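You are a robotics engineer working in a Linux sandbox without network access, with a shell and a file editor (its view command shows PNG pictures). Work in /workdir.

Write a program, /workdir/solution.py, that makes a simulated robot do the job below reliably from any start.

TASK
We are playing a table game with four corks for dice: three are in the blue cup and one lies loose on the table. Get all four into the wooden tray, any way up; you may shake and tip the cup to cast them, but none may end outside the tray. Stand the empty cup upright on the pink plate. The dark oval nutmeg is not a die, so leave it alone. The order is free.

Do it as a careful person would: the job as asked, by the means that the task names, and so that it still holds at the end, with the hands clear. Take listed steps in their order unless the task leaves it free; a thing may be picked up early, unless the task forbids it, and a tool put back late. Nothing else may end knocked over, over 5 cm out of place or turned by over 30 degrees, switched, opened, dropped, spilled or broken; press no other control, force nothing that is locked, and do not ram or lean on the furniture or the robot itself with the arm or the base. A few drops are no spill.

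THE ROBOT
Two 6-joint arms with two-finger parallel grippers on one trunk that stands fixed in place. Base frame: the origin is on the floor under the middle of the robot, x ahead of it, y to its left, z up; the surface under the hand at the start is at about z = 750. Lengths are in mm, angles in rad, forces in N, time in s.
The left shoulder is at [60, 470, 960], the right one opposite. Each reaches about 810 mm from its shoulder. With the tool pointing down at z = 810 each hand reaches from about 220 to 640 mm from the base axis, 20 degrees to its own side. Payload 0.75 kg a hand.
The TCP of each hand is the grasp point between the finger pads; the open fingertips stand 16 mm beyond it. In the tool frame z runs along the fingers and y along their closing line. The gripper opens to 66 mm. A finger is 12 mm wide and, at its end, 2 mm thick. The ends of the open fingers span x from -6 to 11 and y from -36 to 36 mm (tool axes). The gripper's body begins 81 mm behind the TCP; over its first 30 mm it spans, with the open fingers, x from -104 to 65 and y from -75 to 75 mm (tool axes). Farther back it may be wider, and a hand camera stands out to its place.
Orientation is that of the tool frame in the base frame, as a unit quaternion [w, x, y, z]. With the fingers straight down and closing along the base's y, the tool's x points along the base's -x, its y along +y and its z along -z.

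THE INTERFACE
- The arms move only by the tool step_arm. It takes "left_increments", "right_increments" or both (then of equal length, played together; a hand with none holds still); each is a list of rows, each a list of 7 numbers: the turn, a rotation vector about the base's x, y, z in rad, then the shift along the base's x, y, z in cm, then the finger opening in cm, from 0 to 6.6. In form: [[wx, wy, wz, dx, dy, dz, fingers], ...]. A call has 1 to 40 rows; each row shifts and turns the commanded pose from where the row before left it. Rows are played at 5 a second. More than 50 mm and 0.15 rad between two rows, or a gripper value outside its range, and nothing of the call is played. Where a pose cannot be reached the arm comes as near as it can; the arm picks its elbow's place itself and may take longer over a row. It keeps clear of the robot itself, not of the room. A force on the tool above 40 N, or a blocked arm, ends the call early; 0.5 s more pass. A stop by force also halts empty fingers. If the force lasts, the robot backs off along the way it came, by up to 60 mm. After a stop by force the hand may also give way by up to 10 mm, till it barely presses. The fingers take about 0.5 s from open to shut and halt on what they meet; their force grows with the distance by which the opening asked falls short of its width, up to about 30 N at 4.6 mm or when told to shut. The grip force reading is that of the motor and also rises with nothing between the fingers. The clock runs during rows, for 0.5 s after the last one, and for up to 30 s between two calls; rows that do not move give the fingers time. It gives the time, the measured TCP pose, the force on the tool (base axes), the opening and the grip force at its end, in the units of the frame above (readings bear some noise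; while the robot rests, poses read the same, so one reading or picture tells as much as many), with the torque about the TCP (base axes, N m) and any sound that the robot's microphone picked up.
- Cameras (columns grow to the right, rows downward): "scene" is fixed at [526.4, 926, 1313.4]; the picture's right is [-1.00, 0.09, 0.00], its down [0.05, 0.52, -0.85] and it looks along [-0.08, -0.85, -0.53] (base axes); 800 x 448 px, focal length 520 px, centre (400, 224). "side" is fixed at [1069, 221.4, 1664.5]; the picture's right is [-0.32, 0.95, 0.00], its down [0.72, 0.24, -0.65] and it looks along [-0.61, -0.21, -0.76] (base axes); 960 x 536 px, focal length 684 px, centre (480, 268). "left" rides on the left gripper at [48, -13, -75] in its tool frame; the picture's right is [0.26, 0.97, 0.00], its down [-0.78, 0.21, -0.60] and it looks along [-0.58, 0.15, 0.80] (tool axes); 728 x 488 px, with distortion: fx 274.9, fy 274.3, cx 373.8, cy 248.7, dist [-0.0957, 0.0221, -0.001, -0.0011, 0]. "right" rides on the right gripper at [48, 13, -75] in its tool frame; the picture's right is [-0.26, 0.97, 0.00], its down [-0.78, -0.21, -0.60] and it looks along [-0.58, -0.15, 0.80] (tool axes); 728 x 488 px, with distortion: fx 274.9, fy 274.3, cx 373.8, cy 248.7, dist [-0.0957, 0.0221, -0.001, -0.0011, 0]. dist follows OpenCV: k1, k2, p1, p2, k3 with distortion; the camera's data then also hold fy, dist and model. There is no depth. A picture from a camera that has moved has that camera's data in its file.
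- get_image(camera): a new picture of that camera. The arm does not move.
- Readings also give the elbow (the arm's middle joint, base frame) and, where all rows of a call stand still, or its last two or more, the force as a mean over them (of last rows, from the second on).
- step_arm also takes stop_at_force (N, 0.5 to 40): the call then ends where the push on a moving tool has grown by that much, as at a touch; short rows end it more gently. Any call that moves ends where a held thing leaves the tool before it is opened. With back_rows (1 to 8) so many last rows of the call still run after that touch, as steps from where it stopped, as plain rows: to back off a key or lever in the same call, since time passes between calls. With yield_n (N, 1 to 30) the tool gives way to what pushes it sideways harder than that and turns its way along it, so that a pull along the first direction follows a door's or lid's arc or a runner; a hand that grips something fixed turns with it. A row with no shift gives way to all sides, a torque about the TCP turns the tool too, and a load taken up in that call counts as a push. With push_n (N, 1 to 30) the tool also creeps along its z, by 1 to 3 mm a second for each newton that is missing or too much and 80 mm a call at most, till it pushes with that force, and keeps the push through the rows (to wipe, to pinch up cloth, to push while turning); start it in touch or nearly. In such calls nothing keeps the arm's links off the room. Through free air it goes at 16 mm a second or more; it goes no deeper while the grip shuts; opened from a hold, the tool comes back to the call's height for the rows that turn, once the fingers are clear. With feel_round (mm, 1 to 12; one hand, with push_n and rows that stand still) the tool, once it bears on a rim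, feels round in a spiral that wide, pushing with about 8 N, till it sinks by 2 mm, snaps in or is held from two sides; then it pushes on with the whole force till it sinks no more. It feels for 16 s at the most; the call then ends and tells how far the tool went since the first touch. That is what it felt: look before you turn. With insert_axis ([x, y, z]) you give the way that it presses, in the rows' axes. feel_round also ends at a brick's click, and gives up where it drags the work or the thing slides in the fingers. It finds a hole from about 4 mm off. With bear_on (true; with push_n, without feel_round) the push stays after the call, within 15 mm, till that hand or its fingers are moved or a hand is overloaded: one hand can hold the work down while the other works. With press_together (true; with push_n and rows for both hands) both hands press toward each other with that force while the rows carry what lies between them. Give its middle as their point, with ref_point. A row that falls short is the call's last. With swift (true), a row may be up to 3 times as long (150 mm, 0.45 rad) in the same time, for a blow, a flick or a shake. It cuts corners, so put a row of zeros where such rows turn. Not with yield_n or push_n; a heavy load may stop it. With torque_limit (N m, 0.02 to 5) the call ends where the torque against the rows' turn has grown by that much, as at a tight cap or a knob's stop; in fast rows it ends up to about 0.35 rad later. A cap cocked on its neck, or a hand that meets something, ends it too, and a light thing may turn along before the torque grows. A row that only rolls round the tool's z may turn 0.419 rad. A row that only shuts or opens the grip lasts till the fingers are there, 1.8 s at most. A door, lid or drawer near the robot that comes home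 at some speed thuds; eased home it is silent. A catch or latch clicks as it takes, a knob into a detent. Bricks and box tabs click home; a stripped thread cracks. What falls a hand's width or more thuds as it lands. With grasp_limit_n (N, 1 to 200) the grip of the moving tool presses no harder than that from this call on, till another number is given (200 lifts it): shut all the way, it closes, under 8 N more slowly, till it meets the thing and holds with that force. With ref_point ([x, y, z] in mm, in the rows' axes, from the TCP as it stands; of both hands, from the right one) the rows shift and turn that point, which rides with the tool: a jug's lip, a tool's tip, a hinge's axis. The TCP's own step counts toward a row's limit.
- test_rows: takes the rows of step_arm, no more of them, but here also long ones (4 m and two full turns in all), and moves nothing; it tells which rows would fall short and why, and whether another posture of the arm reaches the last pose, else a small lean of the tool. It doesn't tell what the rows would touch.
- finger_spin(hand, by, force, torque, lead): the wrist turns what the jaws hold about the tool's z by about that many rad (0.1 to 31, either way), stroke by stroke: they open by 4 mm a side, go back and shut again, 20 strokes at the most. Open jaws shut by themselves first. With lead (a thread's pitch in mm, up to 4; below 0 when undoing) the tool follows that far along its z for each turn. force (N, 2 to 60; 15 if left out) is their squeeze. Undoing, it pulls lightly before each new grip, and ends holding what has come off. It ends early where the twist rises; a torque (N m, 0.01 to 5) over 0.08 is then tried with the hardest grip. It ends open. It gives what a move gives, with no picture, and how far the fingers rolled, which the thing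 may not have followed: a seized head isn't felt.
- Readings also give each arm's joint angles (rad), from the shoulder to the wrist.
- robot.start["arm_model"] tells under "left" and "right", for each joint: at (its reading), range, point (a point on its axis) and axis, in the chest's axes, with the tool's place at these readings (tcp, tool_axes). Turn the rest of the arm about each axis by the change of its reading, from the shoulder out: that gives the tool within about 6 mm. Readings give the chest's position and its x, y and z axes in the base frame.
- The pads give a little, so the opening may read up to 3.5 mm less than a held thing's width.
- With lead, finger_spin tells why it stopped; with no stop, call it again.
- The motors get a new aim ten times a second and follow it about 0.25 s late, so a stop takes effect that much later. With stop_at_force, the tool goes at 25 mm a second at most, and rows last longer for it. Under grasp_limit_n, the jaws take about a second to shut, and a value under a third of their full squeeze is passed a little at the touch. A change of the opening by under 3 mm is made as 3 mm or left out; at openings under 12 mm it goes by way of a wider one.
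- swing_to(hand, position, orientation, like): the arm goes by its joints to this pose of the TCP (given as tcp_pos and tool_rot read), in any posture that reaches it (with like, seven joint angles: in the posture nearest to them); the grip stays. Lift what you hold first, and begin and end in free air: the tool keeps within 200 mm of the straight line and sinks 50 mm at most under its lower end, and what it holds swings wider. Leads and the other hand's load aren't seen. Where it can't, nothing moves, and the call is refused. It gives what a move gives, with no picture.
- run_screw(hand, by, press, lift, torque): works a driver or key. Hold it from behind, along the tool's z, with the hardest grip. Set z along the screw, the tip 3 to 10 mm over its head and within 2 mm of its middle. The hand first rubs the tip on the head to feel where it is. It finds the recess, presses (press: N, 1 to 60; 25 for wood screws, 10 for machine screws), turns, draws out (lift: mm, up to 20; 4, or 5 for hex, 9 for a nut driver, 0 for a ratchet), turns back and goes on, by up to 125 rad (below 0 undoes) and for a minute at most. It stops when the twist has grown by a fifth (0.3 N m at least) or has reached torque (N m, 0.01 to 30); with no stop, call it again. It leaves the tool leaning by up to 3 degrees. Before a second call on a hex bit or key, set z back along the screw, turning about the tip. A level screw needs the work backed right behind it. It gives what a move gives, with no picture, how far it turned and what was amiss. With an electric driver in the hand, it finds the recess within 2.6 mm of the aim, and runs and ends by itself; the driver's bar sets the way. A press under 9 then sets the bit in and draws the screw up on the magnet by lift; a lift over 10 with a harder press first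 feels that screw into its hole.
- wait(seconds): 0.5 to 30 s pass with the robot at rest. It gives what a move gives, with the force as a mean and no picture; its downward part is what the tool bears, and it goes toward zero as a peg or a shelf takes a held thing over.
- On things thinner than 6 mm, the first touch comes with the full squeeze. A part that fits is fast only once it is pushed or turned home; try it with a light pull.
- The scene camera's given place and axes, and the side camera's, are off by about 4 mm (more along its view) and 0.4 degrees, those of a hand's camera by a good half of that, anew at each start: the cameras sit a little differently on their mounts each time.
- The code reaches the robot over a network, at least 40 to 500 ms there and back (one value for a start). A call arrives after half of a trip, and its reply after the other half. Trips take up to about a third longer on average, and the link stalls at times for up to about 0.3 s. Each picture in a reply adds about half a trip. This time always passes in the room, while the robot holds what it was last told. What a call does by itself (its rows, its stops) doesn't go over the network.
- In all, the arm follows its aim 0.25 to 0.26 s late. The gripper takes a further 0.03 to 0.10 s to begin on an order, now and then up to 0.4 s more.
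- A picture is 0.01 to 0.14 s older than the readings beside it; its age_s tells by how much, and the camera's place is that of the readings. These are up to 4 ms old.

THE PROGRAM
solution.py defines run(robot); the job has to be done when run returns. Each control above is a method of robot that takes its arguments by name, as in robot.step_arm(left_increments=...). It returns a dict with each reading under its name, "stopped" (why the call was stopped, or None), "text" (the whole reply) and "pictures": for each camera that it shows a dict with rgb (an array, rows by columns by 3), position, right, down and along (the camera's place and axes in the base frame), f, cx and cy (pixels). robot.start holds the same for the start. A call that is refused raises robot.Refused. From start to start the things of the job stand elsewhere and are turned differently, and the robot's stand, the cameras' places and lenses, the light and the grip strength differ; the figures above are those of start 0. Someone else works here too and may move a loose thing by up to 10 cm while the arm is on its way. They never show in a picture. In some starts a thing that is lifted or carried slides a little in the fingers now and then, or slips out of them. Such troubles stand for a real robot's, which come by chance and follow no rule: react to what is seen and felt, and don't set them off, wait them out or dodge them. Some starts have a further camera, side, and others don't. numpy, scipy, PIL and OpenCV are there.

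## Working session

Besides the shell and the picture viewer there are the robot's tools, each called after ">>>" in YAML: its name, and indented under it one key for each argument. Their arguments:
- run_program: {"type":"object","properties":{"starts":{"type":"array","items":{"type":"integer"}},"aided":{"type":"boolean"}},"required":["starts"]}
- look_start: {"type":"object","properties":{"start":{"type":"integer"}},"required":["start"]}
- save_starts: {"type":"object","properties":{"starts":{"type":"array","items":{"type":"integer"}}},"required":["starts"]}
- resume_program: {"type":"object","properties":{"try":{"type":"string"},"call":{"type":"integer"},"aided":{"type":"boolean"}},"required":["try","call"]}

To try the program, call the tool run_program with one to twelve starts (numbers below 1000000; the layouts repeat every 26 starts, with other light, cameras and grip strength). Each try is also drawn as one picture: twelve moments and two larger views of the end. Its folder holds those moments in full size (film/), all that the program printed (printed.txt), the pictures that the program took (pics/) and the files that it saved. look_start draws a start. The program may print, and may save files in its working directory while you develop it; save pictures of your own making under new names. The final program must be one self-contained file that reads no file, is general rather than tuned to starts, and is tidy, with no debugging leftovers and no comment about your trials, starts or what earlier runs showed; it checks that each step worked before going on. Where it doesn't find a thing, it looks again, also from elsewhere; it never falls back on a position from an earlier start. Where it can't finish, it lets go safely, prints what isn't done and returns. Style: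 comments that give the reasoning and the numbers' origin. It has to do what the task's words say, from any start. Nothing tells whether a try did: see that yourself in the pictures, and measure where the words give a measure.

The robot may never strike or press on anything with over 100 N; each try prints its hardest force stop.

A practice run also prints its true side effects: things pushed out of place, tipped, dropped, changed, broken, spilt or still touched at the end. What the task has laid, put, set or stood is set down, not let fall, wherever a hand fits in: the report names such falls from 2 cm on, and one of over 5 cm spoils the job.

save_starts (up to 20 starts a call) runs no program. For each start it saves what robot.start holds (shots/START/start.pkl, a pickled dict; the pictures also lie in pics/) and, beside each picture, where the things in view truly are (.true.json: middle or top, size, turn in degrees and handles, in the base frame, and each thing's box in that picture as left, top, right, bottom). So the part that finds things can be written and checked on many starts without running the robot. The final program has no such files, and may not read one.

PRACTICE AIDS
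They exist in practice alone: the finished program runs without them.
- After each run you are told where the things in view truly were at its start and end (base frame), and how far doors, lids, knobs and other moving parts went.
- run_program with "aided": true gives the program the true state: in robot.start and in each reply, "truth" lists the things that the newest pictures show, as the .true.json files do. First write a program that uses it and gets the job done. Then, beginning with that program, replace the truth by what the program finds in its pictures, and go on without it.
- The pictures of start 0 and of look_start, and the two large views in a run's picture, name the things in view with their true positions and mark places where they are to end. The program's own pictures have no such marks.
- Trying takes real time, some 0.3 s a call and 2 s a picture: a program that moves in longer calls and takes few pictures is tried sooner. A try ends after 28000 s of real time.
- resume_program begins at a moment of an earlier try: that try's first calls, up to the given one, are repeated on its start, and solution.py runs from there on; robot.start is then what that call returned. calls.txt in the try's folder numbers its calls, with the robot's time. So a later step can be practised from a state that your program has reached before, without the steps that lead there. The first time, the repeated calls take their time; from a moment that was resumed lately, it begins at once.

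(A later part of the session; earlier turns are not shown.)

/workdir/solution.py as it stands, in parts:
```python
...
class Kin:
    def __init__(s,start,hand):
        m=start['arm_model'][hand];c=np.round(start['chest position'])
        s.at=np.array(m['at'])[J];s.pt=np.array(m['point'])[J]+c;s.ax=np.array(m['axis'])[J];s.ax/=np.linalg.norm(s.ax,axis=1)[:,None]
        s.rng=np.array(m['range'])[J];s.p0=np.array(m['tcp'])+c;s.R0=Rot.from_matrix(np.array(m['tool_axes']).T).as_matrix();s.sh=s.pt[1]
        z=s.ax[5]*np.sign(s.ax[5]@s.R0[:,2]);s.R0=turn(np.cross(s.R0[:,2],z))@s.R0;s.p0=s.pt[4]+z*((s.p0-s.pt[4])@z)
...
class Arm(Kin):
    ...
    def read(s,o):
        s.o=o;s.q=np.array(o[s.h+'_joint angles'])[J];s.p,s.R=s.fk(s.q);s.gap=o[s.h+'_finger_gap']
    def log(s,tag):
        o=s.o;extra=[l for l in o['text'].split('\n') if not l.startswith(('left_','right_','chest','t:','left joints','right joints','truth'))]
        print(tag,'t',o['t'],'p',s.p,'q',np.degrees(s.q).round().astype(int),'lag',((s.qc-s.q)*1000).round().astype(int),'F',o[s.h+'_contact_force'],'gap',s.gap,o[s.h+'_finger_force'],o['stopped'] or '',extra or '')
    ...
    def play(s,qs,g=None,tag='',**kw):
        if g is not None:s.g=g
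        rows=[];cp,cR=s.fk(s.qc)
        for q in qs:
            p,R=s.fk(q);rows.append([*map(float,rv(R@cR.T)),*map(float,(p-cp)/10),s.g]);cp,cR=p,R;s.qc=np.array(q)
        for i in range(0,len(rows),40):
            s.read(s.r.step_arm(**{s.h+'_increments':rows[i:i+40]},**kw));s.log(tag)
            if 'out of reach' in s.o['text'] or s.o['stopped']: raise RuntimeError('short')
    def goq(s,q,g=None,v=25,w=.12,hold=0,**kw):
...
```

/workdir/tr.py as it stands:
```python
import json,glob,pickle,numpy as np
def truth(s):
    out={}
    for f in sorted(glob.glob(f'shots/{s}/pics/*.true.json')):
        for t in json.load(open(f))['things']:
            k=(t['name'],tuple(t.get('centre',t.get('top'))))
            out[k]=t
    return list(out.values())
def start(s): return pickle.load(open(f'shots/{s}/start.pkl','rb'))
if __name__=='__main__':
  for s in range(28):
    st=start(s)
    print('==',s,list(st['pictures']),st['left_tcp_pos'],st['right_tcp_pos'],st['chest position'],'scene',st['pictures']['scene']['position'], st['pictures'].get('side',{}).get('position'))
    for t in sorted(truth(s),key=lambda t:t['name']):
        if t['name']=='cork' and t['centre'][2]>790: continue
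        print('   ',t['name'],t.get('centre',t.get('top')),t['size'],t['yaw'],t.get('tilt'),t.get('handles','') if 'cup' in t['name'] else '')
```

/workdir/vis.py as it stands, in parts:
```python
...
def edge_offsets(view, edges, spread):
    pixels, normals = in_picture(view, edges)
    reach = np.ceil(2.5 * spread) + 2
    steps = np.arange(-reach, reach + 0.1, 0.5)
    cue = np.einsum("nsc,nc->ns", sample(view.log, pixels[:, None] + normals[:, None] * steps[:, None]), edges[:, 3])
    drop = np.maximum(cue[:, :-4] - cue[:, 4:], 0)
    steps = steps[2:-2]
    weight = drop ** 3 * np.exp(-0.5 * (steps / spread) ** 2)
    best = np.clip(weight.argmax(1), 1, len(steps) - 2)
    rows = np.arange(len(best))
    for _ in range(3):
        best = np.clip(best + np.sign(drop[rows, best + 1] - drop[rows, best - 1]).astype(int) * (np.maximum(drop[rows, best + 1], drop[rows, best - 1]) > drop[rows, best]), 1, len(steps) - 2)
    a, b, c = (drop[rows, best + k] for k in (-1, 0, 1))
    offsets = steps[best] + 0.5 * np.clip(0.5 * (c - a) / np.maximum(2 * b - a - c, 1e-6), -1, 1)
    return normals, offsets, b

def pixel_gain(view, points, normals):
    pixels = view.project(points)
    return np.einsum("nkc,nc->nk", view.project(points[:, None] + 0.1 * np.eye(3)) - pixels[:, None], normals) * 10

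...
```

```bash
cd /workdir && mkdir -p src && cat > src/a_vision.py <<'E'
"""Get four corks into the tray and stand the empty cup on the plate.

The loose cork is picked up and set down in the tray. The cup is wider than the jaws,
so it is pinched by its handle, rolled over low above the tray and stood on the plate.

Things are found by fitting their known outlines to edges in the pictures. The same fit
tells where the hand truly is, which the motors' readings miss by up to 3 cm, and a Kalman
filter carries that from picture to picture. After each step the table is looked over
again, and what is seen decides the next step.

Lengths are in mm and angles in rad, in the base frame unless noted.
"""
from collections import namedtuple
from itertools import product

import cv2
import numpy as np
from scipy.linalg import block_diag
from scipy.spatial import ConvexHull
from scipy.spatial.transform import Rotation

UP = np.array([0.0, 0.0, 1.0])
TABLE = 750.0


class Stuck(Exception):
    """A step did not work; the message tells which."""


# ---------------------------------------------------------------- geometry

def turn(vector):
    return cv2.Rodrigues(np.asarray(vector, float))[0]


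def turn_vector(matrix):
    return Rotation.from_matrix(matrix).as_rotvec()


def length(v):
    return np.linalg.norm(v, axis=-1)


def unit(v):
    return v / (length(v)[..., None] + 1e-9)


def apart(a, b):
    """Level distance."""
    return length((a - b)[..., :2])


def wrap(angle):
    return (angle + np.pi) % (2 * np.pi) - np.pi


def heading(angle):
    return np.stack([np.cos(angle), np.sin(angle), np.zeros_like(angle)], -1)


def spokes(count):
    return heading(np.arange(count) * 2 * np.pi / count)


def grid(middle, reach, step):
    """Level grid of places within reach of middle."""
    ticks = np.arange(-(reach // step), reach // step + 1) * step
    shifts = np.stack(np.meshgrid(ticks, ticks, [0.0]), -1).reshape(-1, 3)
    return middle + shifts[length(shifts) <= reach]


def solid(corners):
    """A convex body, as the planes of its faces."""
    return np.unique(ConvexHull(np.array(corners, float)).equations.round(4), axis=0)


def placed(faces, rotation, origin):
    normals = faces[:, :3] @ rotation.T
    return np.c_[normals, faces[:, 3] - normals @ origin]


def clearance(points, solids):
    """Lower bound of the gap between the points and the solids."""
    return min((points @ faces[:, :3].T + faces[:, 3]).max(1).min() for faces in solids)


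def hidden(points, eye, solids):
    """Which points a solid hides. Solids are shrunk by 1.5 so as not to hide their own edges."""
    result = np.zeros(len(points), bool)
    for faces in solids:
        at_point = points @ faces[:, :3].T + faces[:, 3] + 1.5
        slope = (eye - points) @ faces[:, :3].T
        cut = -at_point / np.where(slope == 0, 1e-9, slope)
        enters = np.where(slope < 0, cut, 0).max(1, initial=0)
        result |= enters < np.where(slope >= 0, cut, 1).min(1, initial=1)
    return result


# ---------------------------------------------------------------- outlines

# Colour cues, as weights on log RGB: their steps across an edge depend on neither
# exposure nor colour cast. PINK is balanced to read alike on light and on brown wood.
LIGHT = np.array([0.4, 0.5, 0.1])
BLUE = np.array([-1.0, 0.0, 1.0])
PINK = np.array([1.0, -1.55, 0.55])
TAN = np.array([0.5, 0.5, -1.0])

# An outline is an array of edge points. Each has a place, the edge's direction there,
# the side toward which its colour cue drops, and that cue.
POINT, ALONG, OUTWARD, CUE = range(4)


def edge_points(*fields):
    return np.stack(np.broadcast_arrays(*fields), -2).astype(float)


def line(a, b, outward, cue, step):
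    a, b = np.array(a, float), np.array(b, float)
    count = max(2, int(length(b - a) / step))
    return edge_points(a + np.outer((np.arange(count) + 0.5) / count, b - a), unit(b - a), outward, cue)


def ring(radius, z, count, cue):
    out = spokes(count)
    return edge_points(out * radius + z * UP, np.cross(UP, out), out, cue)


def flanks(low, high, eye, cue):
    """The two lines where a cone between two (radius, z) turns away from the eye."""
    slope = (high[0] - low[0]) / (high[1] - low[1])
    cosine = (low[0] + slope * (eye[2] - low[1])) / max(length(eye[:2]), 1e-6)
    if abs(cosine) > 0.95:
        return []
    sides = heading(np.arctan2(eye[1], eye[0]) + np.array([1, -1]) * np.arccos(cosine))
    return [line(out * low[0] + UP * low[1], out * high[0] + UP * high[1], out - slope * UP, cue, 4)
            for out in sides]


def near_side(rim, slope, eye):
    """Which points of a cone's rim lie on the part of its wall that faces the eye."""
    return np.sum((rim[:, OUTWARD] - slope * UP) * (eye - rim[:, POINT]), 1) > 0


class Thing:
    """A rigid thing with state (x, y, z, yaw). All sizes were measured in calibrated pictures."""
    shapes = ()
    tilt = 0.0
    DOUBT = (40.0, 40.0, 1.0, 0.3)  # of a newly found thing: it rests on a known level

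    def __init__(self, place=(0, 0, 0), yaw=0.0):
        self.state = np.array([*place, yaw], float)

    @property
    def place(self):
        return self.state[:3].copy()

    @property
    def yaw(self):
        return self.state[3]

    @property
    def rotation(self):
        return turn(UP * self.yaw) @ turn([0, self.tilt, 0])

    def solids(self):
        return [placed(shape, self.rotation, self.place) for shape in self.shapes]

    def outline(self, eye):
        rotation = self.rotation
        edges = np.concatenate(self.edges((eye - self.place) @ rotation))
        edges[:, :CUE] = edges[:, :CUE] @ rotation.T
        edges[:, POINT] += self.place
        return edges

    def likely(self, view, places):
        """A quick test that spares most places the comparison with the outline."""
        return view.shows(view.project(places))


class Plate(Thing):
    RADIUS, HEIGHT, WELL = 88.0, 13.5, 7.0
    shapes = [solid(np.r_[spokes(16) * 60, spokes(16) * RADIUS + HEIGHT * UP])]

    def edges(self, eye):
        return [ring(self.RADIUS, self.HEIGHT, 48, PINK)]

    def likely(self, view, places):
        inner, outer = (view.colours(places[:, None] + spokes(8) * r + self.HEIGHT * UP) @ PINK for r in (65, 115))
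        return np.median(inner, 1) > np.median(outer, 1) + 0.04


class Cup(Thing):
    """Its origin is the middle of the foot, and its yaw points along the handle."""
    RADIUS, HEIGHT, FOOT, TUBE = 42.8, 65.7, 20.0, 3.4
    BELLY = (36.5, 28.0)
    HANDLE = np.array([[46, 0, 57.5], [54, 0, 57.5], [62, 0, 53], [64.5, 0, 43], [60, 0, 33]])
    shapes = [solid(np.r_[spokes(20) * FOOT, spokes(20) * BELLY[0] + BELLY[1] * UP,
                          spokes(20) * RADIUS + HEIGHT * UP])]
    handle_shape = solid(list(product((35, 70), (-4, 4), (22, 61))))

    def edges(self, eye):
        rim = ring(self.RADIUS, self.HEIGHT, 48, BLUE)
        near = near_side(rim, 0.1, eye)
        if eye[2] > self.HEIGHT + 8:
            rim[near, CUE] = LIGHT + 0.5 * BLUE  # the lit rim against the duller outer wall
        else:
            rim = rim[near]
            rim[:, OUTWARD] = UP
        parts = [rim] + flanks(self.BELLY, (self.RADIUS - 0.5, self.HEIGHT), eye, BLUE - 0.3 * LIGHT)
        return parts + self.handle_edges(eye)

    def handle_edges(self, eye):
        parts = []
        for a, b in zip(self.HANDLE, self.HANDLE[1:]):
            side = unit(np.cross(b - a, eye - a)) * self.TUBE
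            parts += [line(a + s, b + s, s, BLUE, 3) for s in (side, -side)]
        return parts

    def likely(self, view, places):
        inner, outer = (view.colours(places[:, None] + spokes(8) * r + self.HEIGHT * UP) @ BLUE for r in (30, 90))
        return (np.median(inner, 1) > 0.05) & (np.median(inner, 1) > np.median(outer, 1) + 0.2)


class Handle(Cup):
    """The handle alone, to find which way it points."""

    def edges(self, eye):
        return self.handle_edges(eye)


class Tray(Thing):
    """Its long side lies along its yaw. The end walls rise to a crest in the middle."""
    LONG, WIDE, WALL = 229.2, 153.8, 9.8  # half length, half width, wall thickness
    FLOOR, SIDE, END, CREST = 9.0, 43.3, 60.7, 81.0  # three heights, half width of the crest
    shapes = ([solid(list(product((-229, 229), (s * 144, s * 154), (0, 43)))) for s in (1, -1)]
              + [solid([[s * x, t * y, z] for x in (219, 229) for t in (1, -1)
                        for y, z in ((154, 0), (154, 43), (81, 61))]) for s in (1, -1)])

    def edges(self, eye):
        # Light comes from above, so every upright face is darker than the level one it meets.
        parts = []
        for out, (far, half) in zip(spokes(4), [(self.LONG, self.WIDE), (self.WIDE, self.LONG)] * 2):
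            frame = np.array([out, np.cross(UP, out), UP])
            inner, span = far - self.WALL, half - self.WALL
            top = [(-span, self.SIDE), (span, self.SIDE)]
            if far == self.LONG:
                top[1:1] = [(-self.CREST, self.END), (self.CREST, self.END)]
            runs = []
            if eye @ out > far + 15:
                runs = [(far, top, -UP, LIGHT), (far, [(-half, 0), (half, 0)], out, -LIGHT)]
            elif eye @ out < inner - 15:
                runs = [(inner, top, -UP, LIGHT), (far, top, out + UP, TAN - 0.5 * LIGHT),
                        (inner, [(-span, self.FLOOR), (span, self.FLOOR)], UP, LIGHT)]
            for depth, corners, outward, cue in runs:
                points = np.array([(depth, *corner) for corner in corners]) @ frame
                parts += [line(a, b, outward, cue, 14) for a, b in zip(points, points[1:])]
        return parts

    def room(self, places):
        """How far the places lie within the inner walls; below zero outside."""
        local = np.abs((places - self.place) @ self.rotation)
        return np.minimum(self.LONG - local[..., 0], self.WIDE - local[..., 1]) - self.WALL


class Cork(Thing):
    """A blunt cone about its middle; with tilt 0 the wide end is up."""
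    WIDE, NARROW, HALF = 11.0, 8.7, 14.0
    SLOPE = (WIDE - NARROW) / (2 * HALF)
    LYING = np.pi / 2 - SLOPE
    DOUBT = (10.0, 10.0, 1.5, 0.5)
    shapes = [solid(np.r_[spokes(10) * NARROW - HALF * UP, spokes(10) * WIDE + HALF * UP])]

    def __init__(self, place=(0, 0, 0), yaw=0.0, tilt=0.0):
        super().__init__(place, yaw)
        self.tilt = tilt
        self.lying = tilt == self.LYING
        self.rest_height = (self.WIDE + self.NARROW) / 2 if self.lying else self.HALF

    def edges(self, eye):
        darker = 0.5 * TAN - LIGHT
        parts = flanks((self.NARROW, -self.HALF), (self.WIDE, self.HALF), eye, darker)
        for radius, z in ((self.WIDE, self.HALF), (self.NARROW, -self.HALF)):
            rim = ring(radius, z, 18, darker)
            near = near_side(rim, self.SLOPE, eye)
            if (eye[2] - z) * z <= 0:  # this end faces away
                rim = rim[near]
            elif self.lying:  # an upright end face is darker than the lit back
                rim[near, CUE] = -LIGHT
            else:  # the lit top is nearly as light as the wood, but more tan
                rim[near, CUE] = LIGHT
                rim[~near, CUE] = 1.5 * TAN - 0.7 * LIGHT
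            parts.append(rim)
        return parts

    def likely(self, view, places):
        across = spokes(8) @ view.axes
        inner, outer = (view.colours(places[:, None] + across * r) @ LIGHT for r in (8, 24))
        return inner.min(1) < np.median(outer, 1) - 0.15


class Fingers(Thing):
    """In the tool frame: the two straight edges of each finger that its hand's camera sees."""
    DOUBT = (3.0, 3.0, 3.0, 1e-4)
    # Cross-sections of a finger: z, span in x, thickness.
    SECTIONS = ((16, (-4, 10), 3), (-15, (-13, 15), 16), (-35, (-20, 20), 32), (-60, (-28, 26), 42))

    def __init__(self, gap):
        super().__init__()
        self.gap = gap

    def corners(self, side, margin=0.0):
        return [[x + np.sign(x) * margin, side * (self.gap / 2 + y), z + margin]
                for z, span, thickness in self.SECTIONS for x in span for y in (-margin, thickness + margin)]

    def edges(self, eye):
        parts = []
        for side in (1, -1):
            a, b, c, d = np.array([[8.4, 2, 13], [14.9, 14.3, -15], [-2.5, 0.2, 13], [-17.8, 4.4, -30]])
            a[0] = 9.2
            a, b, c, d = (np.array([a, b, c, d]) + [0, self.gap / 2, 0]) * [1, side, 1]
            parts += [line(a, b, [1, side, 0.5], -LIGHT, 2.5), line(c, d, [0, -side, 0], -LIGHT, 3.5)]
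        return parts


# ---------------------------------------------------------------- pictures

class View:
    """A picture, with the best present guess of where its camera was."""

    def __init__(self, picture):
        rgb = np.asarray(picture["rgb"], np.float32)
        self.log = np.log(cv2.GaussianBlur(rgb, (0, 0), 0.7) + 20)  # 20 tames the grain in the dark
        self.size = np.array(rgb.shape[1::-1])
        self.eye = np.array(picture["position"], float)
        self.axes = np.array([picture[key] for key in ("right", "down", "along")], float)
        self.focal = np.array([picture["f"], picture.get("fy", picture["f"])])
        self.centre = np.array([picture["cx"], picture["cy"]])
        self.dist = np.array(picture.get("dist", np.zeros(5)), float)
        self.free = np.zeros(rgb.shape[:2], bool)
        self.free[3:-3, 3:-3] = True

    def mask_out(self, solids):
        """Ignore the pixels that these solids cover."""
        coarse = np.stack(np.meshgrid(*(np.arange(1.5, n, 4) for n in self.size)), -1)
        covered = hidden(self.eye + 300 * self.rays(coarse), self.eye, solids).reshape(coarse.shape[:2])
        self.free &= cv2.resize(covered.astype(np.float32), tuple(self.size)) < 0.5

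    def project(self, points):
        local = (points - self.eye) @ self.axes.T
        flat = np.clip(local[..., :2] / np.maximum(local[..., 2:], 1.0), -4, 4)
        k1, k2, p1, p2, k3 = self.dist
        r2 = np.sum(flat * flat, -1, keepdims=True)
        gain = 1 + r2 * (k1 + r2 * (k2 + r2 * k3)) + 2 * (flat @ [p2, p1])[..., None]
        return (flat * gain + r2 * [p2, p1]) * self.focal + self.centre

    def rays(self, pixels):
        flat = (np.reshape(pixels, (-1, 1, 2)) - self.centre) / self.focal
        flat = cv2.undistortPoints(flat, np.eye(3), self.dist)[:, 0]
        return np.c_[flat, np.ones(len(flat))] @ self.axes

    def scale(self, place):
        """Pixels a mm."""
        return self.focal[0] / max((place - self.eye) @ self.axes[2], 30.0)

    def shows(self, pixels):
        index = np.clip(np.rint(pixels), 0, self.size - 1).astype(int)
        return self.free[index[..., 1], index[..., 0]]

    def sample(self, pixels):
        """Log RGB at a table of pixels; in chunks, since remap takes under 32768 rows."""
        return np.concatenate([cv2.remap(self.log, chunk.astype(np.float32), None, cv2.INTER_LINEAR,
                                         borderMode=cv2.BORDER_REPLICATE)
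                               for chunk in np.array_split(pixels, 1 + len(pixels) // 30000)])

    def colours(self, points):
        return self.sample(self.project(points))

    def visible(self, thing, others=()):
        """The part of a thing's outline that should show, and its share of the whole."""
        edges = thing.outline(self.eye)
        edges = edges[~hidden(edges[:, POINT], self.eye, thing.solids())]
        solids = [faces for other in others if other is not thing for faces in other.solids()]
        seen = self.shows(self.project(edges[:, POINT])) & ~hidden(edges[:, POINT], self.eye, solids)
        return edges[seen], seen.sum() / max(len(seen), 1)

    def normals(self, edges):
        """Pixels of the edge points, and the direction across each in which its cue drops."""
        pixels = self.project(edges[:, POINT])
        along, outward = (self.project(edges[:, POINT] + 0.5 * unit(edges[:, k])) - pixels for k in (ALONG, OUTWARD))
        normals = unit(along)[:, ::-1] * [1, -1]
        return pixels, normals * np.sign(np.sum(normals * outward, 1, keepdims=True))

    def measure(self, edges, spread):
        """Look for each edge point within about spread pixels.

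        Gives how many pixels off it lies, how sure that is (0 to 1), and the pixels
        that it moves for each mm along x, y and z.
        """
        pixels, normals = self.normals(edges)
        reach = np.ceil(2.5 * spread) + 2
        steps = np.arange(-reach, reach + 0.1, 0.5)
        cue = np.einsum("nsc,nc->ns", self.sample(pixels[:, None] + normals[:, None] * steps[:, None]), edges[:, CUE])
        drop = np.maximum(cue[:, :-4] - cue[:, 4:], 0)  # over two pixels
        before, drop, after, steps = drop[:, :-2], drop[:, 1:-1], drop[:, 2:], steps[3:-3]
        peaks = drop * (drop >= np.maximum(before, after))
        best = np.arange(len(edges)), np.argmax(peaks ** 2 * np.exp(-0.5 * (steps / spread) ** 2), 1)
        bend = np.maximum(2 * drop[best] - before[best] - after[best], 1e-6)
        offsets = steps[best[1]] + np.clip(0.25 * (after[best] - before[best]) / bend, -0.5, 0.5)
        moved = self.project(edges[:, None, POINT] + 0.1 * np.eye(3)) - pixels[:, None]
        # Wood grain makes steps of about 0.03, the things' edges of 0.1 and more.
        return offsets, np.minimum(peaks[best] / 0.1, 1) ** 2, np.einsum("nkc,nc->nk", moved, normals) / 0.1

    def support(self, thing, others=()):
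        """The share of a thing's showing outline that has an edge under it, and the share that shows."""
        edges, share = self.visible(thing, others)
        if len(edges) < 8:
            return 0.0, 0.0
        slack = 1.0 + 0.7 * self.scale(thing.place)  # a pixel of blur and 0.7 mm of model error
        offsets, sure, _ = self.measure(edges, slack)
        return float(np.mean(sure * np.exp(-0.5 * (offsets / slack) ** 2))), share

    def sweep(self, thing, places, step):
        """Rough score, up to 1, of the thing's outline at each place of a grid with this step."""
        scores = np.zeros(len(places))
        if not len(places):
            return scores
        # An outline changes slowly with the line of sight, so one serves a whole cell of places.
        cells = np.floor(places[:, :2] / (0.25 * length(places - self.eye).min())) @ [1000, 1]
        for cell in np.unique(cells):
            members = cells == cell
            thing.state[:3] = places[members].mean(0)
            edges = thing.outline(self.eye)
            edges = edges[~hidden(edges[:, POINT], self.eye, thing.solids())]
            edges = edges[::1 + len(edges) // 60]
            if len(edges) < 8:
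                continue
            across = self.normals(edges)[1] * max(1.2, 0.6 * step * self.scale(thing.place))
            pixels = self.project(edges[:, POINT] + (places[members] - thing.place)[:, None])
            scores[members] = self.agreement(pixels, across, edges[:, CUE])
        return scores

    def agreement(self, pixels, across, cues):
        """For each row of outline pixels, how well the cues drop across them."""
        drop = np.sum((self.sample(pixels - across) - self.sample(pixels + across)) * cues, -1)
        seen = self.shows(pixels)
        return np.sum(seen * np.clip(drop / 0.25, -0.5, 1), 1) / np.maximum(seen.sum(1), 0.6 * len(cues))


E
python3 - <<'E'
s=open('/workdir/src/a_vision.py').read()
s=s.replace("""            a, b, c, d = np.array([[8.4, 2, 13], [14.9, 14.3, -15], [-2.5, 0.2, 13], [-17.8, 4.4, -30]])
            a[0] = 9.2
            a, b, c, d = (np.array([a, b, c, d]) + [0, self.gap / 2, 0]) * [1, side, 1]
""","""            a, b, c, d = (self.EDGE_ENDS + [0, self.gap / 2, 0]) * [1, side, 1]
""").replace("""(-60, (-28, 26), 42))
""","""(-60, (-28, 26), 42))
    EDGE_ENDS = np.array([[9.2, 2, 13], [14.9, 14.3, -15], [-2.5, 0.2, 13], [-17.8, 4.4, -30]])
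""")
open('/workdir/src/a_vision.py','w').write(s)
E
cat > src/b_world.py <<'E'
# ---------------------------------------------------------------- what is known of the table

class Belief:
    """Kalman filter over the states of its members: cameras and things."""

    def __init__(self, *members):
        self.members, self.cov = [], np.zeros((0, 0))
        for member in members:
            self.add(member)

    def span(self, member):
        first = sum(len(m.state) for m in self.members[:self.members.index(member)])
        return slice(first, first + len(member.state))

    def add(self, member):
        self.members.append(member)
        self.cov = block_diag(self.cov, np.diag(np.square(member.DOUBT)))

    def remove(self, member):
        self.cov = np.delete(np.delete(self.cov, self.span(member), 0), self.span(member), 1)
        self.members.remove(member)

    def loosen(self, member, doubt):
        self.cov[self.span(member), self.span(member)] += np.diag(np.square(doubt))

    @property
    def mean(self):
        return np.concatenate([member.state for member in self.members])

    @mean.setter
    def mean(self, values):
        for member in self.members:
            member.state = values[self.span(member)].copy()

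    def fit(self, view, things, spread, camera=None, screens=(), head_start=None):
        """Draw the things' outlines onto the picture's edges, from about spread pixels off.

        Moves the members' states, the camera's too if one is given, and returns the new covariance.
        """
        prior, cov = self.mean, self.cov
        if head_start is not None:
            self.mean = prior + head_start
        for spread in [*np.geomspace(max(spread, 2.0), 2.0, 2 + int(spread / 2)), 2.0]:
            if camera:
                gain = camera.locate(view)
            rows, misses = [], []
            for thing in things:
                edges, _ = view.visible(thing, [*things, *screens])
                if len(edges) < 8:
                    continue
                offsets, sure, pull = view.measure(edges, spread)
                row = np.zeros((len(edges), len(prior)))
                row[:, self.span(thing)] = np.c_[pull, np.cross(edges[:, POINT] - thing.place, pull)[:, 2]]
                if camera:
                    row[:, self.span(camera)] = -np.c_[pull, np.cross(edges[:, POINT] - view.eye, pull)] @ gain
                # Neighbouring points share their errors, so each is trusted less than its sharpness suggests.
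                noise = np.hypot(spread, 0.8 * length(pull))
                weight = np.sqrt(sure) / (1 + (offsets / (0.7 * noise)) ** 2) / noise
                rows.append(row * weight[:, None])
                misses.append(offsets * weight)
            if not rows:
                break
            rows, misses = np.concatenate(rows), np.concatenate(misses)
            cov = np.linalg.solve(np.eye(len(prior)) + self.cov @ rows.T @ rows, self.cov)
            self.mean = prior + cov @ rows.T @ (misses + rows @ (self.mean - prior))
        if camera:
            camera.locate(view)
        return (cov + cov.T) / 2


class FixedCamera:
    """State: shift and turn from its given place, which is off by about 4 mm and 0.4 degrees."""
    DOUBT = (5.0,) * 3 + (0.006,) * 3
    DRIFT = (0.3,) * 3 + (0.0003,) * 3

    def __init__(self, name, picture):
        self.name, self.given, self.state = name, View(picture), np.zeros(6)

    def view(self, picture):
        return View(picture)

    def locate(self, view):
        """Put the view where the state says; give its shift and turn for each unit of state."""
        view.eye, view.axes = self.given.eye + self.state[:3], self.given.axes @ turn(self.state[3:]).T
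        return np.eye(6)


class World:
    """Where the cup, the plate and the tray are, and where the cameras truly are."""
    MIDDLE, REACH = np.array([480.0, 0.0, TABLE]), 560  # covers all that the arms can get at
    FOUND, LOST = 0.5, 0.3  # support of a true outline is 0.6 to 0.9, that of a wrong one about 0.2

    def __init__(self, cameras):
        self.belief = Belief(*cameras)
        self.known = {}

    cup = property(lambda self: self.known.get(Cup))
    plate = property(lambda self: self.known.get(Plate))
    tray = property(lambda self: self.known.get(Tray))
    things = property(lambda self: list(self.known.values()))

    def forget(self, kind):
        if kind in self.known:
            self.belief.remove(self.known.pop(kind))

    def learn(self, thing):
        self.forget(type(thing))
        self.known[type(thing)] = thing
        self.belief.add(thing)

    def ground(self, places):
        """Height of what a thing at these places would rest on."""
        level = np.full(np.shape(places)[:-1], TABLE)
        if self.tray:
            level += Tray.FLOOR * (self.tray.room(places) > 0)
        if self.plate:
            level += Plate.WELL * (apart(places, self.plate.place) < Plate.RADIUS - 10)
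        return level

    def take_in(self, camera, picture):
        """Bring everything up to date with a picture. The view's seen lists the kinds that it confirms."""
        view = camera.view(picture)
        self.belief.loosen(camera, camera.DRIFT)
        for thing in self.things:
            self.belief.loosen(thing, (0.7, 0.7, 0.1, 0.02 if thing is self.cup else 0.002))
        camera.locate(view)

        # A trial fit places the camera well enough to tell which things are not where they were.
        prior, before = self.belief.mean, camera.state
        self.align(view, camera)
        aligned = {member: member.state for member in self.belief.members}
        view.seen, found = set(), []
        for kind in (Tray, Plate, Cup):
            thing = self.known.get(kind)
            support, share = view.support(thing, self.things) if thing else (0.0, 1.0)
            if support < self.FOUND and share > 0.3:
                other, better = self.search(view, kind)
                if better > max(self.FOUND, support + 0.15):
                    found.append(other)
                    support = better
            if support > self.LOST:
                view.seen.add(kind)
        self.belief.mean = prior
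        for thing in found:
            self.learn(thing)
        head_start = np.concatenate([aligned.get(m, m.state) - m.state for m in self.belief.members])
        seen = [thing for thing in self.things if type(thing) in view.seen]
        self.belief.cov = self.belief.fit(view, seen, 3, camera, self.things, head_start)
        if Cup in view.seen:
            self.find_handle(view)
        return view

    def align(self, view, camera):
        """Fit from the best of many guesses that are drawn from the present doubt."""
        parts = [(thing, view.visible(thing, self.things)[0]) for thing in self.things]
        parts = [(thing, edges[::1 + len(edges) // 60]) for thing, edges in parts if len(edges) >= 8]
        if not parts:
            return
        prior = self.belief.mean
        guesses = np.random.default_rng(0).multivariate_normal(0 * prior, self.belief.cov, 3000, check_valid="ignore")
        guesses[0] = 0
        moves = guesses[:, self.belief.span(camera)] @ camera.locate(view).T
        points = np.concatenate([edges[:, POINT] + guesses[:, None, self.belief.span(thing)][..., :3]
                                 for thing, edges in parts], 1)
        pixels = view.project(points - moves[:, None, :3] - np.cross(moves[:, None, 3:], points - view.eye))
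        edges = np.concatenate([edges for _, edges in parts])
        spread = np.clip(0.5 * np.median(length(pixels - pixels[0])), 3, 8)
        scores = view.agreement(pixels, view.normals(edges)[1] * spread, edges[:, CUE])
        results = []
        for guess in guesses[[0, *np.argsort(-scores)[:int(spread) - 1]]]:
            self.belief.mean = prior
            self.belief.fit(view, self.things, spread, camera, head_start=guess)
            results.append((sum(view.support(thing, self.things)[0] * len(edges) for thing, edges in parts),
                            self.belief.mean))
        self.belief.mean = max(results, key=lambda result: result[0])[1]
        camera.locate(view)

    def search(self, view, kind):
        """The best match for a cup, plate or tray anywhere in the view, and its support."""
        step = {Cup: 7, Plate: 10, Tray: 18}[kind]
        known = self.known.get(kind)
        # Someone may have moved it by 10 cm; the cup may also have slipped from the hand.
        places = grid(known.place, 140, step) if known and kind is not Cup else grid(self.MIDDLE, self.REACH, step)
        places[:, 2] = self.ground(places) if kind is Cup else TABLE
        places = places[kind().likely(view, places)]
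        hits = []
        for yaw in np.arange(0, np.pi, 0.1) if kind is Tray else [known.yaw if known else 0.0]:
            scores = view.sweep(kind(yaw=yaw), places, step)
            hits += [(scores[i], kind(places[i], yaw)) for i in np.argsort(-scores)[:3]]
        others = [thing for thing in self.things if thing is not known]
        best = None, 0.0
        for _, thing in sorted(hits, key=lambda hit: -hit[0])[:6]:
            Belief(thing).fit(view, [thing], 0.7 * step * view.scale(thing.place), screens=others)
            if kind is Cup:
                thing.state[3] = self.handle_yaw(view, thing)[0]
            support, share = view.support(thing, others)
            if share > 0.4 and support > best[1]:
                best = thing, support
        return best

    def handle_yaw(self, view, cup):
        """The way that the handle seems to point, and the support for that."""
        others = [thing for thing in self.things if not isinstance(thing, Cup)]
        yaws = cup.yaw + np.arange(0, 2 * np.pi, 0.05)
        tips = view.colours(cup.place + heading(yaws)[:, None] * [[52], [57], [62]] + 56 * UP) @ BLUE
        results = []
        for yaw in yaws[[0, *np.argsort(-tips.mean(1))[:40]]]:
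            support, share = view.support(Handle(cup.place, yaw), others)
            results.append((yaw, support * min(1.0, share / 0.6)))
        return max(results, key=lambda result: result[1])

    def find_handle(self, view):
        support, _ = view.support(Handle(self.cup.place, self.cup.yaw))
        if support < self.LOST:
            yaw, support = self.handle_yaw(view, self.cup)
            if support > self.FOUND:
                self.belief.loosen(self.cup, (0, 0, 0, 0.1))
                self.cup.state[3] = yaw
        if support > self.FOUND:
            view.seen.add(Handle)

    def corks(self, view, middle=MIDDLE, reach=REACH):
        """The corks outside the cup that the view shows within reach of middle, clearest first."""
        step = 3.5
        places = grid(middle, reach, step)
        places[:, 2] = self.ground(places)
        places = places[view.shows(view.project(places + 12 * UP))]
        screens = [thing for thing in (self.cup, self.tray) if thing]
        places = places[Cork().likely(view, places + 12 * UP)] if len(places) else places
        places = places[~hidden(places + 12 * UP, view.eye, [s for thing in screens for s in thing.solids()])]
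        if self.tray:  # no cork rests within a wall
            places = places[np.abs(self.tray.room(places) + Tray.WALL / 2) > Tray.WALL / 2 + 6]
        postures = [Cork(), Cork(tilt=np.pi)] + [Cork(yaw=yaw, tilt=Cork.LYING) for yaw in np.arange(9) * 2 * np.pi / 9]
        scores = np.array([view.sweep(cork, places + cork.rest_height * UP, step) for cork in postures])
        found = []
        for _ in range(12):
            if not scores.size or scores.max() < 0.35:
                break
            near = apart(places, places[scores.max(0).argmax()]) < 18
            fits = []
            for k in np.argsort(-scores[:, near].max(1))[:4]:
                like = postures[k]
                place = places[near][scores[k, near].argmax()] + like.rest_height * UP
                for yaw in (like.yaw, like.yaw + np.pi) if like.lying else (0.0,):
                    cork = Cork(place, yaw, like.tilt)
                    Belief(cork).fit(view, [cork], step * view.scale(place), screens=screens)
                    support, share = view.support(cork, screens)
                    cork.support = support * min(1.0, share / 0.7)
                    fits.append(cork)
            scores[:, near] = 0
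            found.append(max(fits, key=lambda cork: cork.support))
        corks = []
        for cork in sorted(found, key=lambda cork: -cork.support):
            if self.is_cork(view, cork) and all(apart(cork.place, other.place) > 16 for other in corks):
                corks.append(cork)
        return corks

    @staticmethod
    def cork_colours(view, cork):
        axis = cork.rotation[:, 2]
        across = spokes(8) @ view.axes
        body = view.colours(cork.place + np.array([-9, 0, 9])[:, None, None] * axis + 5 * across).reshape(-1, 3)
        top = view.colours((cork.place + cork.rest_height * UP * (0.8 if cork.lying else 1) + 3 * spokes(6))[None])[0]
        around = view.colours((cork.place + 30 * spokes(16) @ view.axes)[None])[0]
        return np.median(body, 0), np.median(top, 0), np.median(around, 0)

    def is_cork(self, view, cork):
        body, top, around = self.cork_colours(view, cork)
        return cork.support > 0.55 and (top - around) @ LIGHT > -0.5 and top @ TAN > 0.25

    def cup_is_empty(self, view):
        """Whether the view shows nothing tan in the cup; None where it can't see down into it."""
        mouth = self.cup.place + Cup.HEIGHT * UP
        inside = grid(mouth, Cup.RADIUS - 8, 2)
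        if Cup not in view.seen or apart(view.eye, mouth) > 0.9 * (view.eye - mouth)[2]:
            return None
        if view.shows(view.project(inside)).mean() < 0.9:
            return None
        return np.mean(view.colours(inside[None]) @ BLUE < -0.15) < 0.015


E
cat > src/c_arm.py <<'E'
# ---------------------------------------------------------------- the arms

# Place of the TCP; tilt of the fingers from straight down; the way they tilt, counted from
# the line from the shoulder to the TCP; roll about the fingers. Without skew the whole arm
# stays in one plane, where the wrist can pass through its straight posture without spinning.
Pose = namedtuple("Pose", "place tilt skew roll", defaults=(0.0, 0.0))


class Arm:
    """An arm and its camera. State: the offsets of the six joints, then a shift and a turn of the tool."""
    # The readings are off by some mm and 2 to 6 degrees, nearly all of it in the wrist.
    DOUBT = (0.012,) * 3 + (0.05,) * 3 + (5.0,) * 3 + (0.006,) * 3
    DRIFT = (0.0,) * 6 + (1.2,) * 3 + (0.005,) * 3  # what fixed offsets leave unexplained
    JOINTS = [0, 1, 3, 4, 5, 6]  # the third of the seven readings is a dummy

    def __init__(self, robot, name):
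        self.robot, self.name, self.state = robot, name, np.zeros(12)
        model, chest = robot.start["arm_model"][name], np.round(robot.start["chest position"])
        self.at, self.limits = (np.array(model[key])[self.JOINTS] for key in ("at", "range"))
        self.pivots = np.array(model["point"])[self.JOINTS] + chest
        self.axes = unit(np.array(model["axis"])[self.JOINTS])
        self.shoulder = self.pivots[1]
        # The model's tool pose bears noise; by design it lies on the last joint's axis.
        rotation = Rotation.from_matrix(np.transpose(model["tool_axes"])).as_matrix()
        along = self.axes[5] * np.sign(self.axes[5] @ rotation[:, 2])
        self.tool = (self.pivots[4] + along * (along @ (model["tcp"] + chest - self.pivots[4])),
                     turn(np.cross(rotation[:, 2], along)) @ rotation)
        self.read(robot.start)
        self.opening = min(self.gap, 66.0)
        self.command = None  # joints of the commanded pose, once swing has pinned it down
        self.pose = Pose(self.place, 0.0)
        self.seat_camera(robot.start["pictures"][name])

    def read(self, reply):
        self.joints = np.array(reply[self.name + "_joint angles"])[self.JOINTS]
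        self.gap = reply[self.name + "_finger_gap"]

    # -- kinematics

    def chain(self, joints):
        """The TCP, the tool's rotation, and the TCP's shift and turn for each rad of each joint."""
        rotation, shift, axes, pivots = np.eye(3), np.zeros(3), [], []
        for axis, pivot, angle in zip(self.axes, self.pivots, joints - self.at):
            axes.append(rotation @ axis)
            pivots.append(rotation @ pivot + shift)
            rotation = rotation @ turn(axis * angle)
            shift = pivots[-1] - rotation @ pivot
        tcp = rotation @ self.tool[0] + shift
        return tcp, rotation @ self.tool[1], np.c_[np.cross(axes, tcp - np.array(pivots)), axes].T

    def true_chain(self, joints):
        tcp, rotation, gain = self.chain(joints + self.state[:6])
        return tcp + rotation @ self.state[6:9], rotation @ turn(self.state[9:]), gain

    @property
    def place(self):
        return self.true_chain(self.joints)[0]

    def bearing(self, place):
        return np.arctan2(place[1] - self.shoulder[1], place[0] - self.shoulder[0])

    def polar(self, bearing, radius, z):
        return np.r_[(self.shoulder + radius * heading(bearing))[:2], z]

    def rotation(self, pose):
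        yaw = self.bearing(pose.place) + pose.skew
        return turn(UP * yaw) @ turn([0, np.pi - pose.tilt, 0]) @ turn(UP * pose.roll)

    def backed(self, pose, back=0.0, up=0.0):
        """The pose drawn back along the fingers and raised, with the tool turned as before."""
        place = pose.place - back * self.rotation(pose)[:, 2] + up * UP
        skew = pose.skew + self.bearing(pose.place) - self.bearing(place)
        return pose._replace(place=place, skew=skew)

    def solve(self, pose):
        """Joint readings that truly put the tool at the pose, or None."""
        rotation = self.rotation(pose)
        spin = np.sign(self.axes[5] @ self.tool[1][:, 2])
        joints = np.array([self.bearing(pose.place) * self.axes[0, 2], 0.5, 1.5, 0, 0.9 - pose.tilt,
                           spin * (pose.roll - pose.skew)])
        # A rad counts as much as the hand's length. A weak pull on the forearm's roll keeps
        # it from spinning for the sake of a degree where the wrist is nearly straight.
        weights, pull = np.array([1, 1, 1, 200, 200, 200]), np.array([0, 0, 0, 15, 0, 0])
        for _ in range(60):
            tcp, reached, gain = self.true_chain(joints)
            miss = np.r_[pose.place - tcp, turn_vector(rotation @ reached.T)] * weights
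            gain = np.vstack([gain * weights[:, None], pull])
            wanted = np.r_[miss, -pull @ (joints + self.state[:6])]
            step = np.linalg.solve(gain.T @ gain + (50 + miss @ miss) * np.eye(6), gain.T @ wanted)
            joints = joints + step
            if length(step) < 2e-4:
                break
        within = np.all((joints > self.limits[:, 0] + 0.02) & (joints < self.limits[:, 1] - 0.02))
        bent = joints[2] > 0.35  # the elbow keeps some play for the friction's lead
        return joints if within and bent and length(miss[:3]) < 1 and length(miss[3:]) < 12 else None

    def body(self, pose, opening):
        """Points on the fingers and the gripper's body, for testing clearance."""
        fingers = np.reshape([Fingers(opening).corners(side) for side in (1, -1)], (2, -1, 4, 3))
        between = [fingers[:, :-1] * share + fingers[:, 1:] * (1 - share) for share in (0.33, 0.67)]
        rails = list(product((-30, 0, 30), np.linspace(-75, 75, 11), (-81, -111)))
        brackets = list(product(np.linspace(-104, 65, 12), (-25, -8, 8, 25), (-81, -96, -111)))
        points = np.concatenate([np.reshape(part, (-1, 3)) for part in (fingers, between, rails, brackets)])
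        return points @ self.rotation(pose).T + pose.place

    # -- the hand's camera

    def seat_camera(self, picture):
        """Find how the camera sits on the hand (some mm off its given place) from the fingers that it sees."""
        view, fingers = View(picture), Fingers(self.gap)
        tcp, rotation, _ = self.chain(self.joints)
        view.eye, view.axes = (view.eye - tcp) @ rotation, view.axes @ rotation
        Belief(fingers).fit(view, [fingers], 10)
        self.seat = view.eye - fingers.place, view.axes

    def view(self, picture):
        view = View(picture)
        view.eye, view.axes = self.seat
        view.mask_out([solid(Fingers(self.gap).corners(side, 3.0)) for side in (1, -1)])
        return view

    def locate(self, view):
        """Put the view where the state says; give its shift and turn for each unit of state."""
        tcp, rotation, gain = self.true_chain(self.joints)
        view.eye, view.axes = tcp + rotation @ self.seat[0], self.seat[1] @ rotation.T
        gain = np.c_[gain, block_diag(rotation, rotation)]
        gain[:3] += np.cross(gain[3:].T, view.eye - tcp).T
        return gain

    # -- moving

    def need(self, pose):
        joints = self.solve(pose)
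        if joints is None:
            raise Stuck(f"the {self.name} hand can't reach {np.round(pose.place)}")
        return joints

    def swing(self, pose):
        """Go through free air by the joints. This also pins down the commanded pose."""
        self.swing_joints(self.need(pose))
        self.pose = pose

    def swing_joints(self, joints):
        tcp, rotation, _ = self.chain(joints)
        self.command = None
        reply = self.robot.swing_to(hand=self.name, position=tcp.tolist(), like=np.insert(joints, 2, 0).tolist(),
                                    orientation=np.roll(Rotation.from_matrix(rotation).as_quat(), 1).tolist())
        self.read(reply)
        if reply["stopped"]:
            raise Stuck(f"the {self.name} arm stopped: {reply['stopped']}")
        self.command = joints

    def move(self, *poses, speed=100.0):
        """Go through the poses along straight lines, at speed mm a second."""
        path, last = [self.joints], self.pose._replace(place=self.place)
        for pose in poses:
            count = int(max(length(pose.place - last.place) / 40, length(np.subtract(pose[1:], last[1:])) / 0.4)) + 1
            for share in np.arange(1, count + 1) / count:
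                path.append(self.need(Pose(*(a + (b - a) * share for a, b in zip(last, pose)))))
            last = pose
        if self.command is None:
            self.swing_joints(self.joints + self.lead_limits(self.joints).mean(0))
        self.pose = last
        commands = self.with_lead(self.paced(path, speed))
        if not self.play(commands + commands[-1:]):
            # The robot's own solver can balk at a straight wrist; going by the joints can't.
            ahead = int(np.argmin([length(self.chain(joints)[0] - self.chain(self.joints)[0])
                                   + 100 * abs(joints[3] + joints[5] - self.joints[3] - self.joints[5]) for joints in path]))
            for joints in path[min(ahead + 1, len(path) - 1):]:
                self.swing_joints(joints + self.lead_limits(joints).mean(0))

    def paced(self, path, speed):
        """Joints for each row of 0.2 s; a row turns the tool by 0.11 rad at most."""
        chains = [self.chain(joints) for joints in path]
        rows = np.cumsum([0] + [max(length(b[0] - a[0]) / (0.2 * speed), length(turn_vector(b[1] @ a[1].T)) / 0.11, 1e-6)
                                for a, b in zip(chains, chains[1:])])
        ticks = np.linspace(0, rows[-1], int(rows[-1]) + 2)
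        return np.transpose([np.interp(ticks, rows, column) for column in np.transpose(path)])

    def lead_limits(self, joints):
        """How far each joint's command has to lead it to turn it down or up against its friction.

        Measured by stepping the joints to and fro; the shoulder's grows with the arm's reach.
        """
        reach = apart(self.chain(joints)[0], self.shoulder)
        return np.array([[-0.002, -0.004 - 7e-5 * reach, -0.012, 0, -0.007, 0], [0.002, -0.004, 0.003, 0, 0.003, 0]])

    def with_lead(self, path):
        lead, commands = self.command - self.joints, []
        for before, joints in zip(path, path[1:]):
            # The lead changes by 0.02 a row at most, so that rows keep within their limit.
            lead = np.clip(lead + np.clip(6 * (joints - before), -0.02, 0.02), *self.lead_limits(joints))
            commands.append(joints + lead)
        return commands

    def play(self, commands, **options):
        """Play one row for each commanded set of joints. False where the arm fell short."""
        for first in range(0, len(commands), 40):
            batch = commands[first:first + 40]
            chains = [self.chain(joints) for joints in [self.command, *batch]]
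            rows = [[*turn_vector(b[1] @ a[1].T).tolist(), *((b[0] - a[0]) / 10).tolist(), self.opening / 10]
                    for a, b in zip(chains, chains[1:])]
            self.command = None
            reply = self.robot.step_arm(**{self.name + "_increments": rows}, **options)
            self.read(reply)
            if reply["stopped"]:
                raise Stuck(f"the {self.name} arm stopped: {reply['stopped']}")
            if "out of reach" in reply["text"]:
                return False
            self.command = batch[-1]
        return True

    def settle(self, pose, speed=40.0):
        """Move, then work off what friction has left, down to 2 mm."""
        for _ in range(3):
            self.move(pose, speed=speed)
            if length(self.place - pose.place) < 2:
                break

    def grip(self, *openings):
        """Take the fingers through these openings, without moving the arm."""
        for self.opening in openings:
            self.read(self.robot.step_arm(**{self.name + "_increments": [[0] * 6 + [self.opening / 10]] * 2}))


E
cat > src/d_job.py <<'E'
# ---------------------------------------------------------------- the job

class Job:
    # The stand that bears the arms; its front edge overhangs the table.
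    STAND = solid(list(product((-200, 172), (-610, 610), (775, 835))))
    CUP_TILT = 1.13
    CUP_HOLD = (58.0, 46.0)

    def __init__(self, robot):
        self.robot = robot
        self.left, self.right = Arm(robot, "left"), Arm(robot, "right")
        self.fixed = [FixedCamera(name, picture) for name, picture in robot.start["pictures"].items()
                      if name not in ("left", "right")]
        self.world = World([self.left, self.right, *self.fixed])
        self.corks, self.empty = [], None

    def look(self, camera):
        return self.world.take_in(camera, self.robot.get_image(camera=camera.name)["pictures"][camera.name])

    def note_corks(self, view):
        for cork in self.world.corks(view):
            if all(apart(cork.place, other.place) > 16 for other in self.corks):
                self.corks.append(cork)

    def overlook(self, arm, place):
        radius = np.clip(apart(place, arm.shoulder) - 150, 330, 600)
        arm.swing(Pose(arm.polar(arm.bearing(place), radius, 1010), 0.45))
        return self.look(arm)

    def survey(self):
        world, arm = self.world, self.left
        self.corks = []
        if arm.opening < 66:
            arm.grip(66)
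        for place in (world.cup.place, world.tray.place):
            view = self.overlook(arm, place)
            self.note_corks(view)
            empty = world.cup_is_empty(view)
            if empty is not None:
                self.empty = empty

    def obstacles(self, but=None):
        cup = self.world.cup
        solids = [self.STAND] + [s for thing in self.world.things + self.corks if thing is not but for s in thing.solids()]
        if cup and cup is not but:
            solids.append(placed(Cup.handle_shape, cup.rotation, cup.place))
        return solids

    def cork_grasp(self, arm, cork, yaw, tilt):
        rotation = turn(UP * yaw) @ turn([0, np.pi - tilt, 0])
        place = cork.place - rotation @ [2.5, 0, 7]
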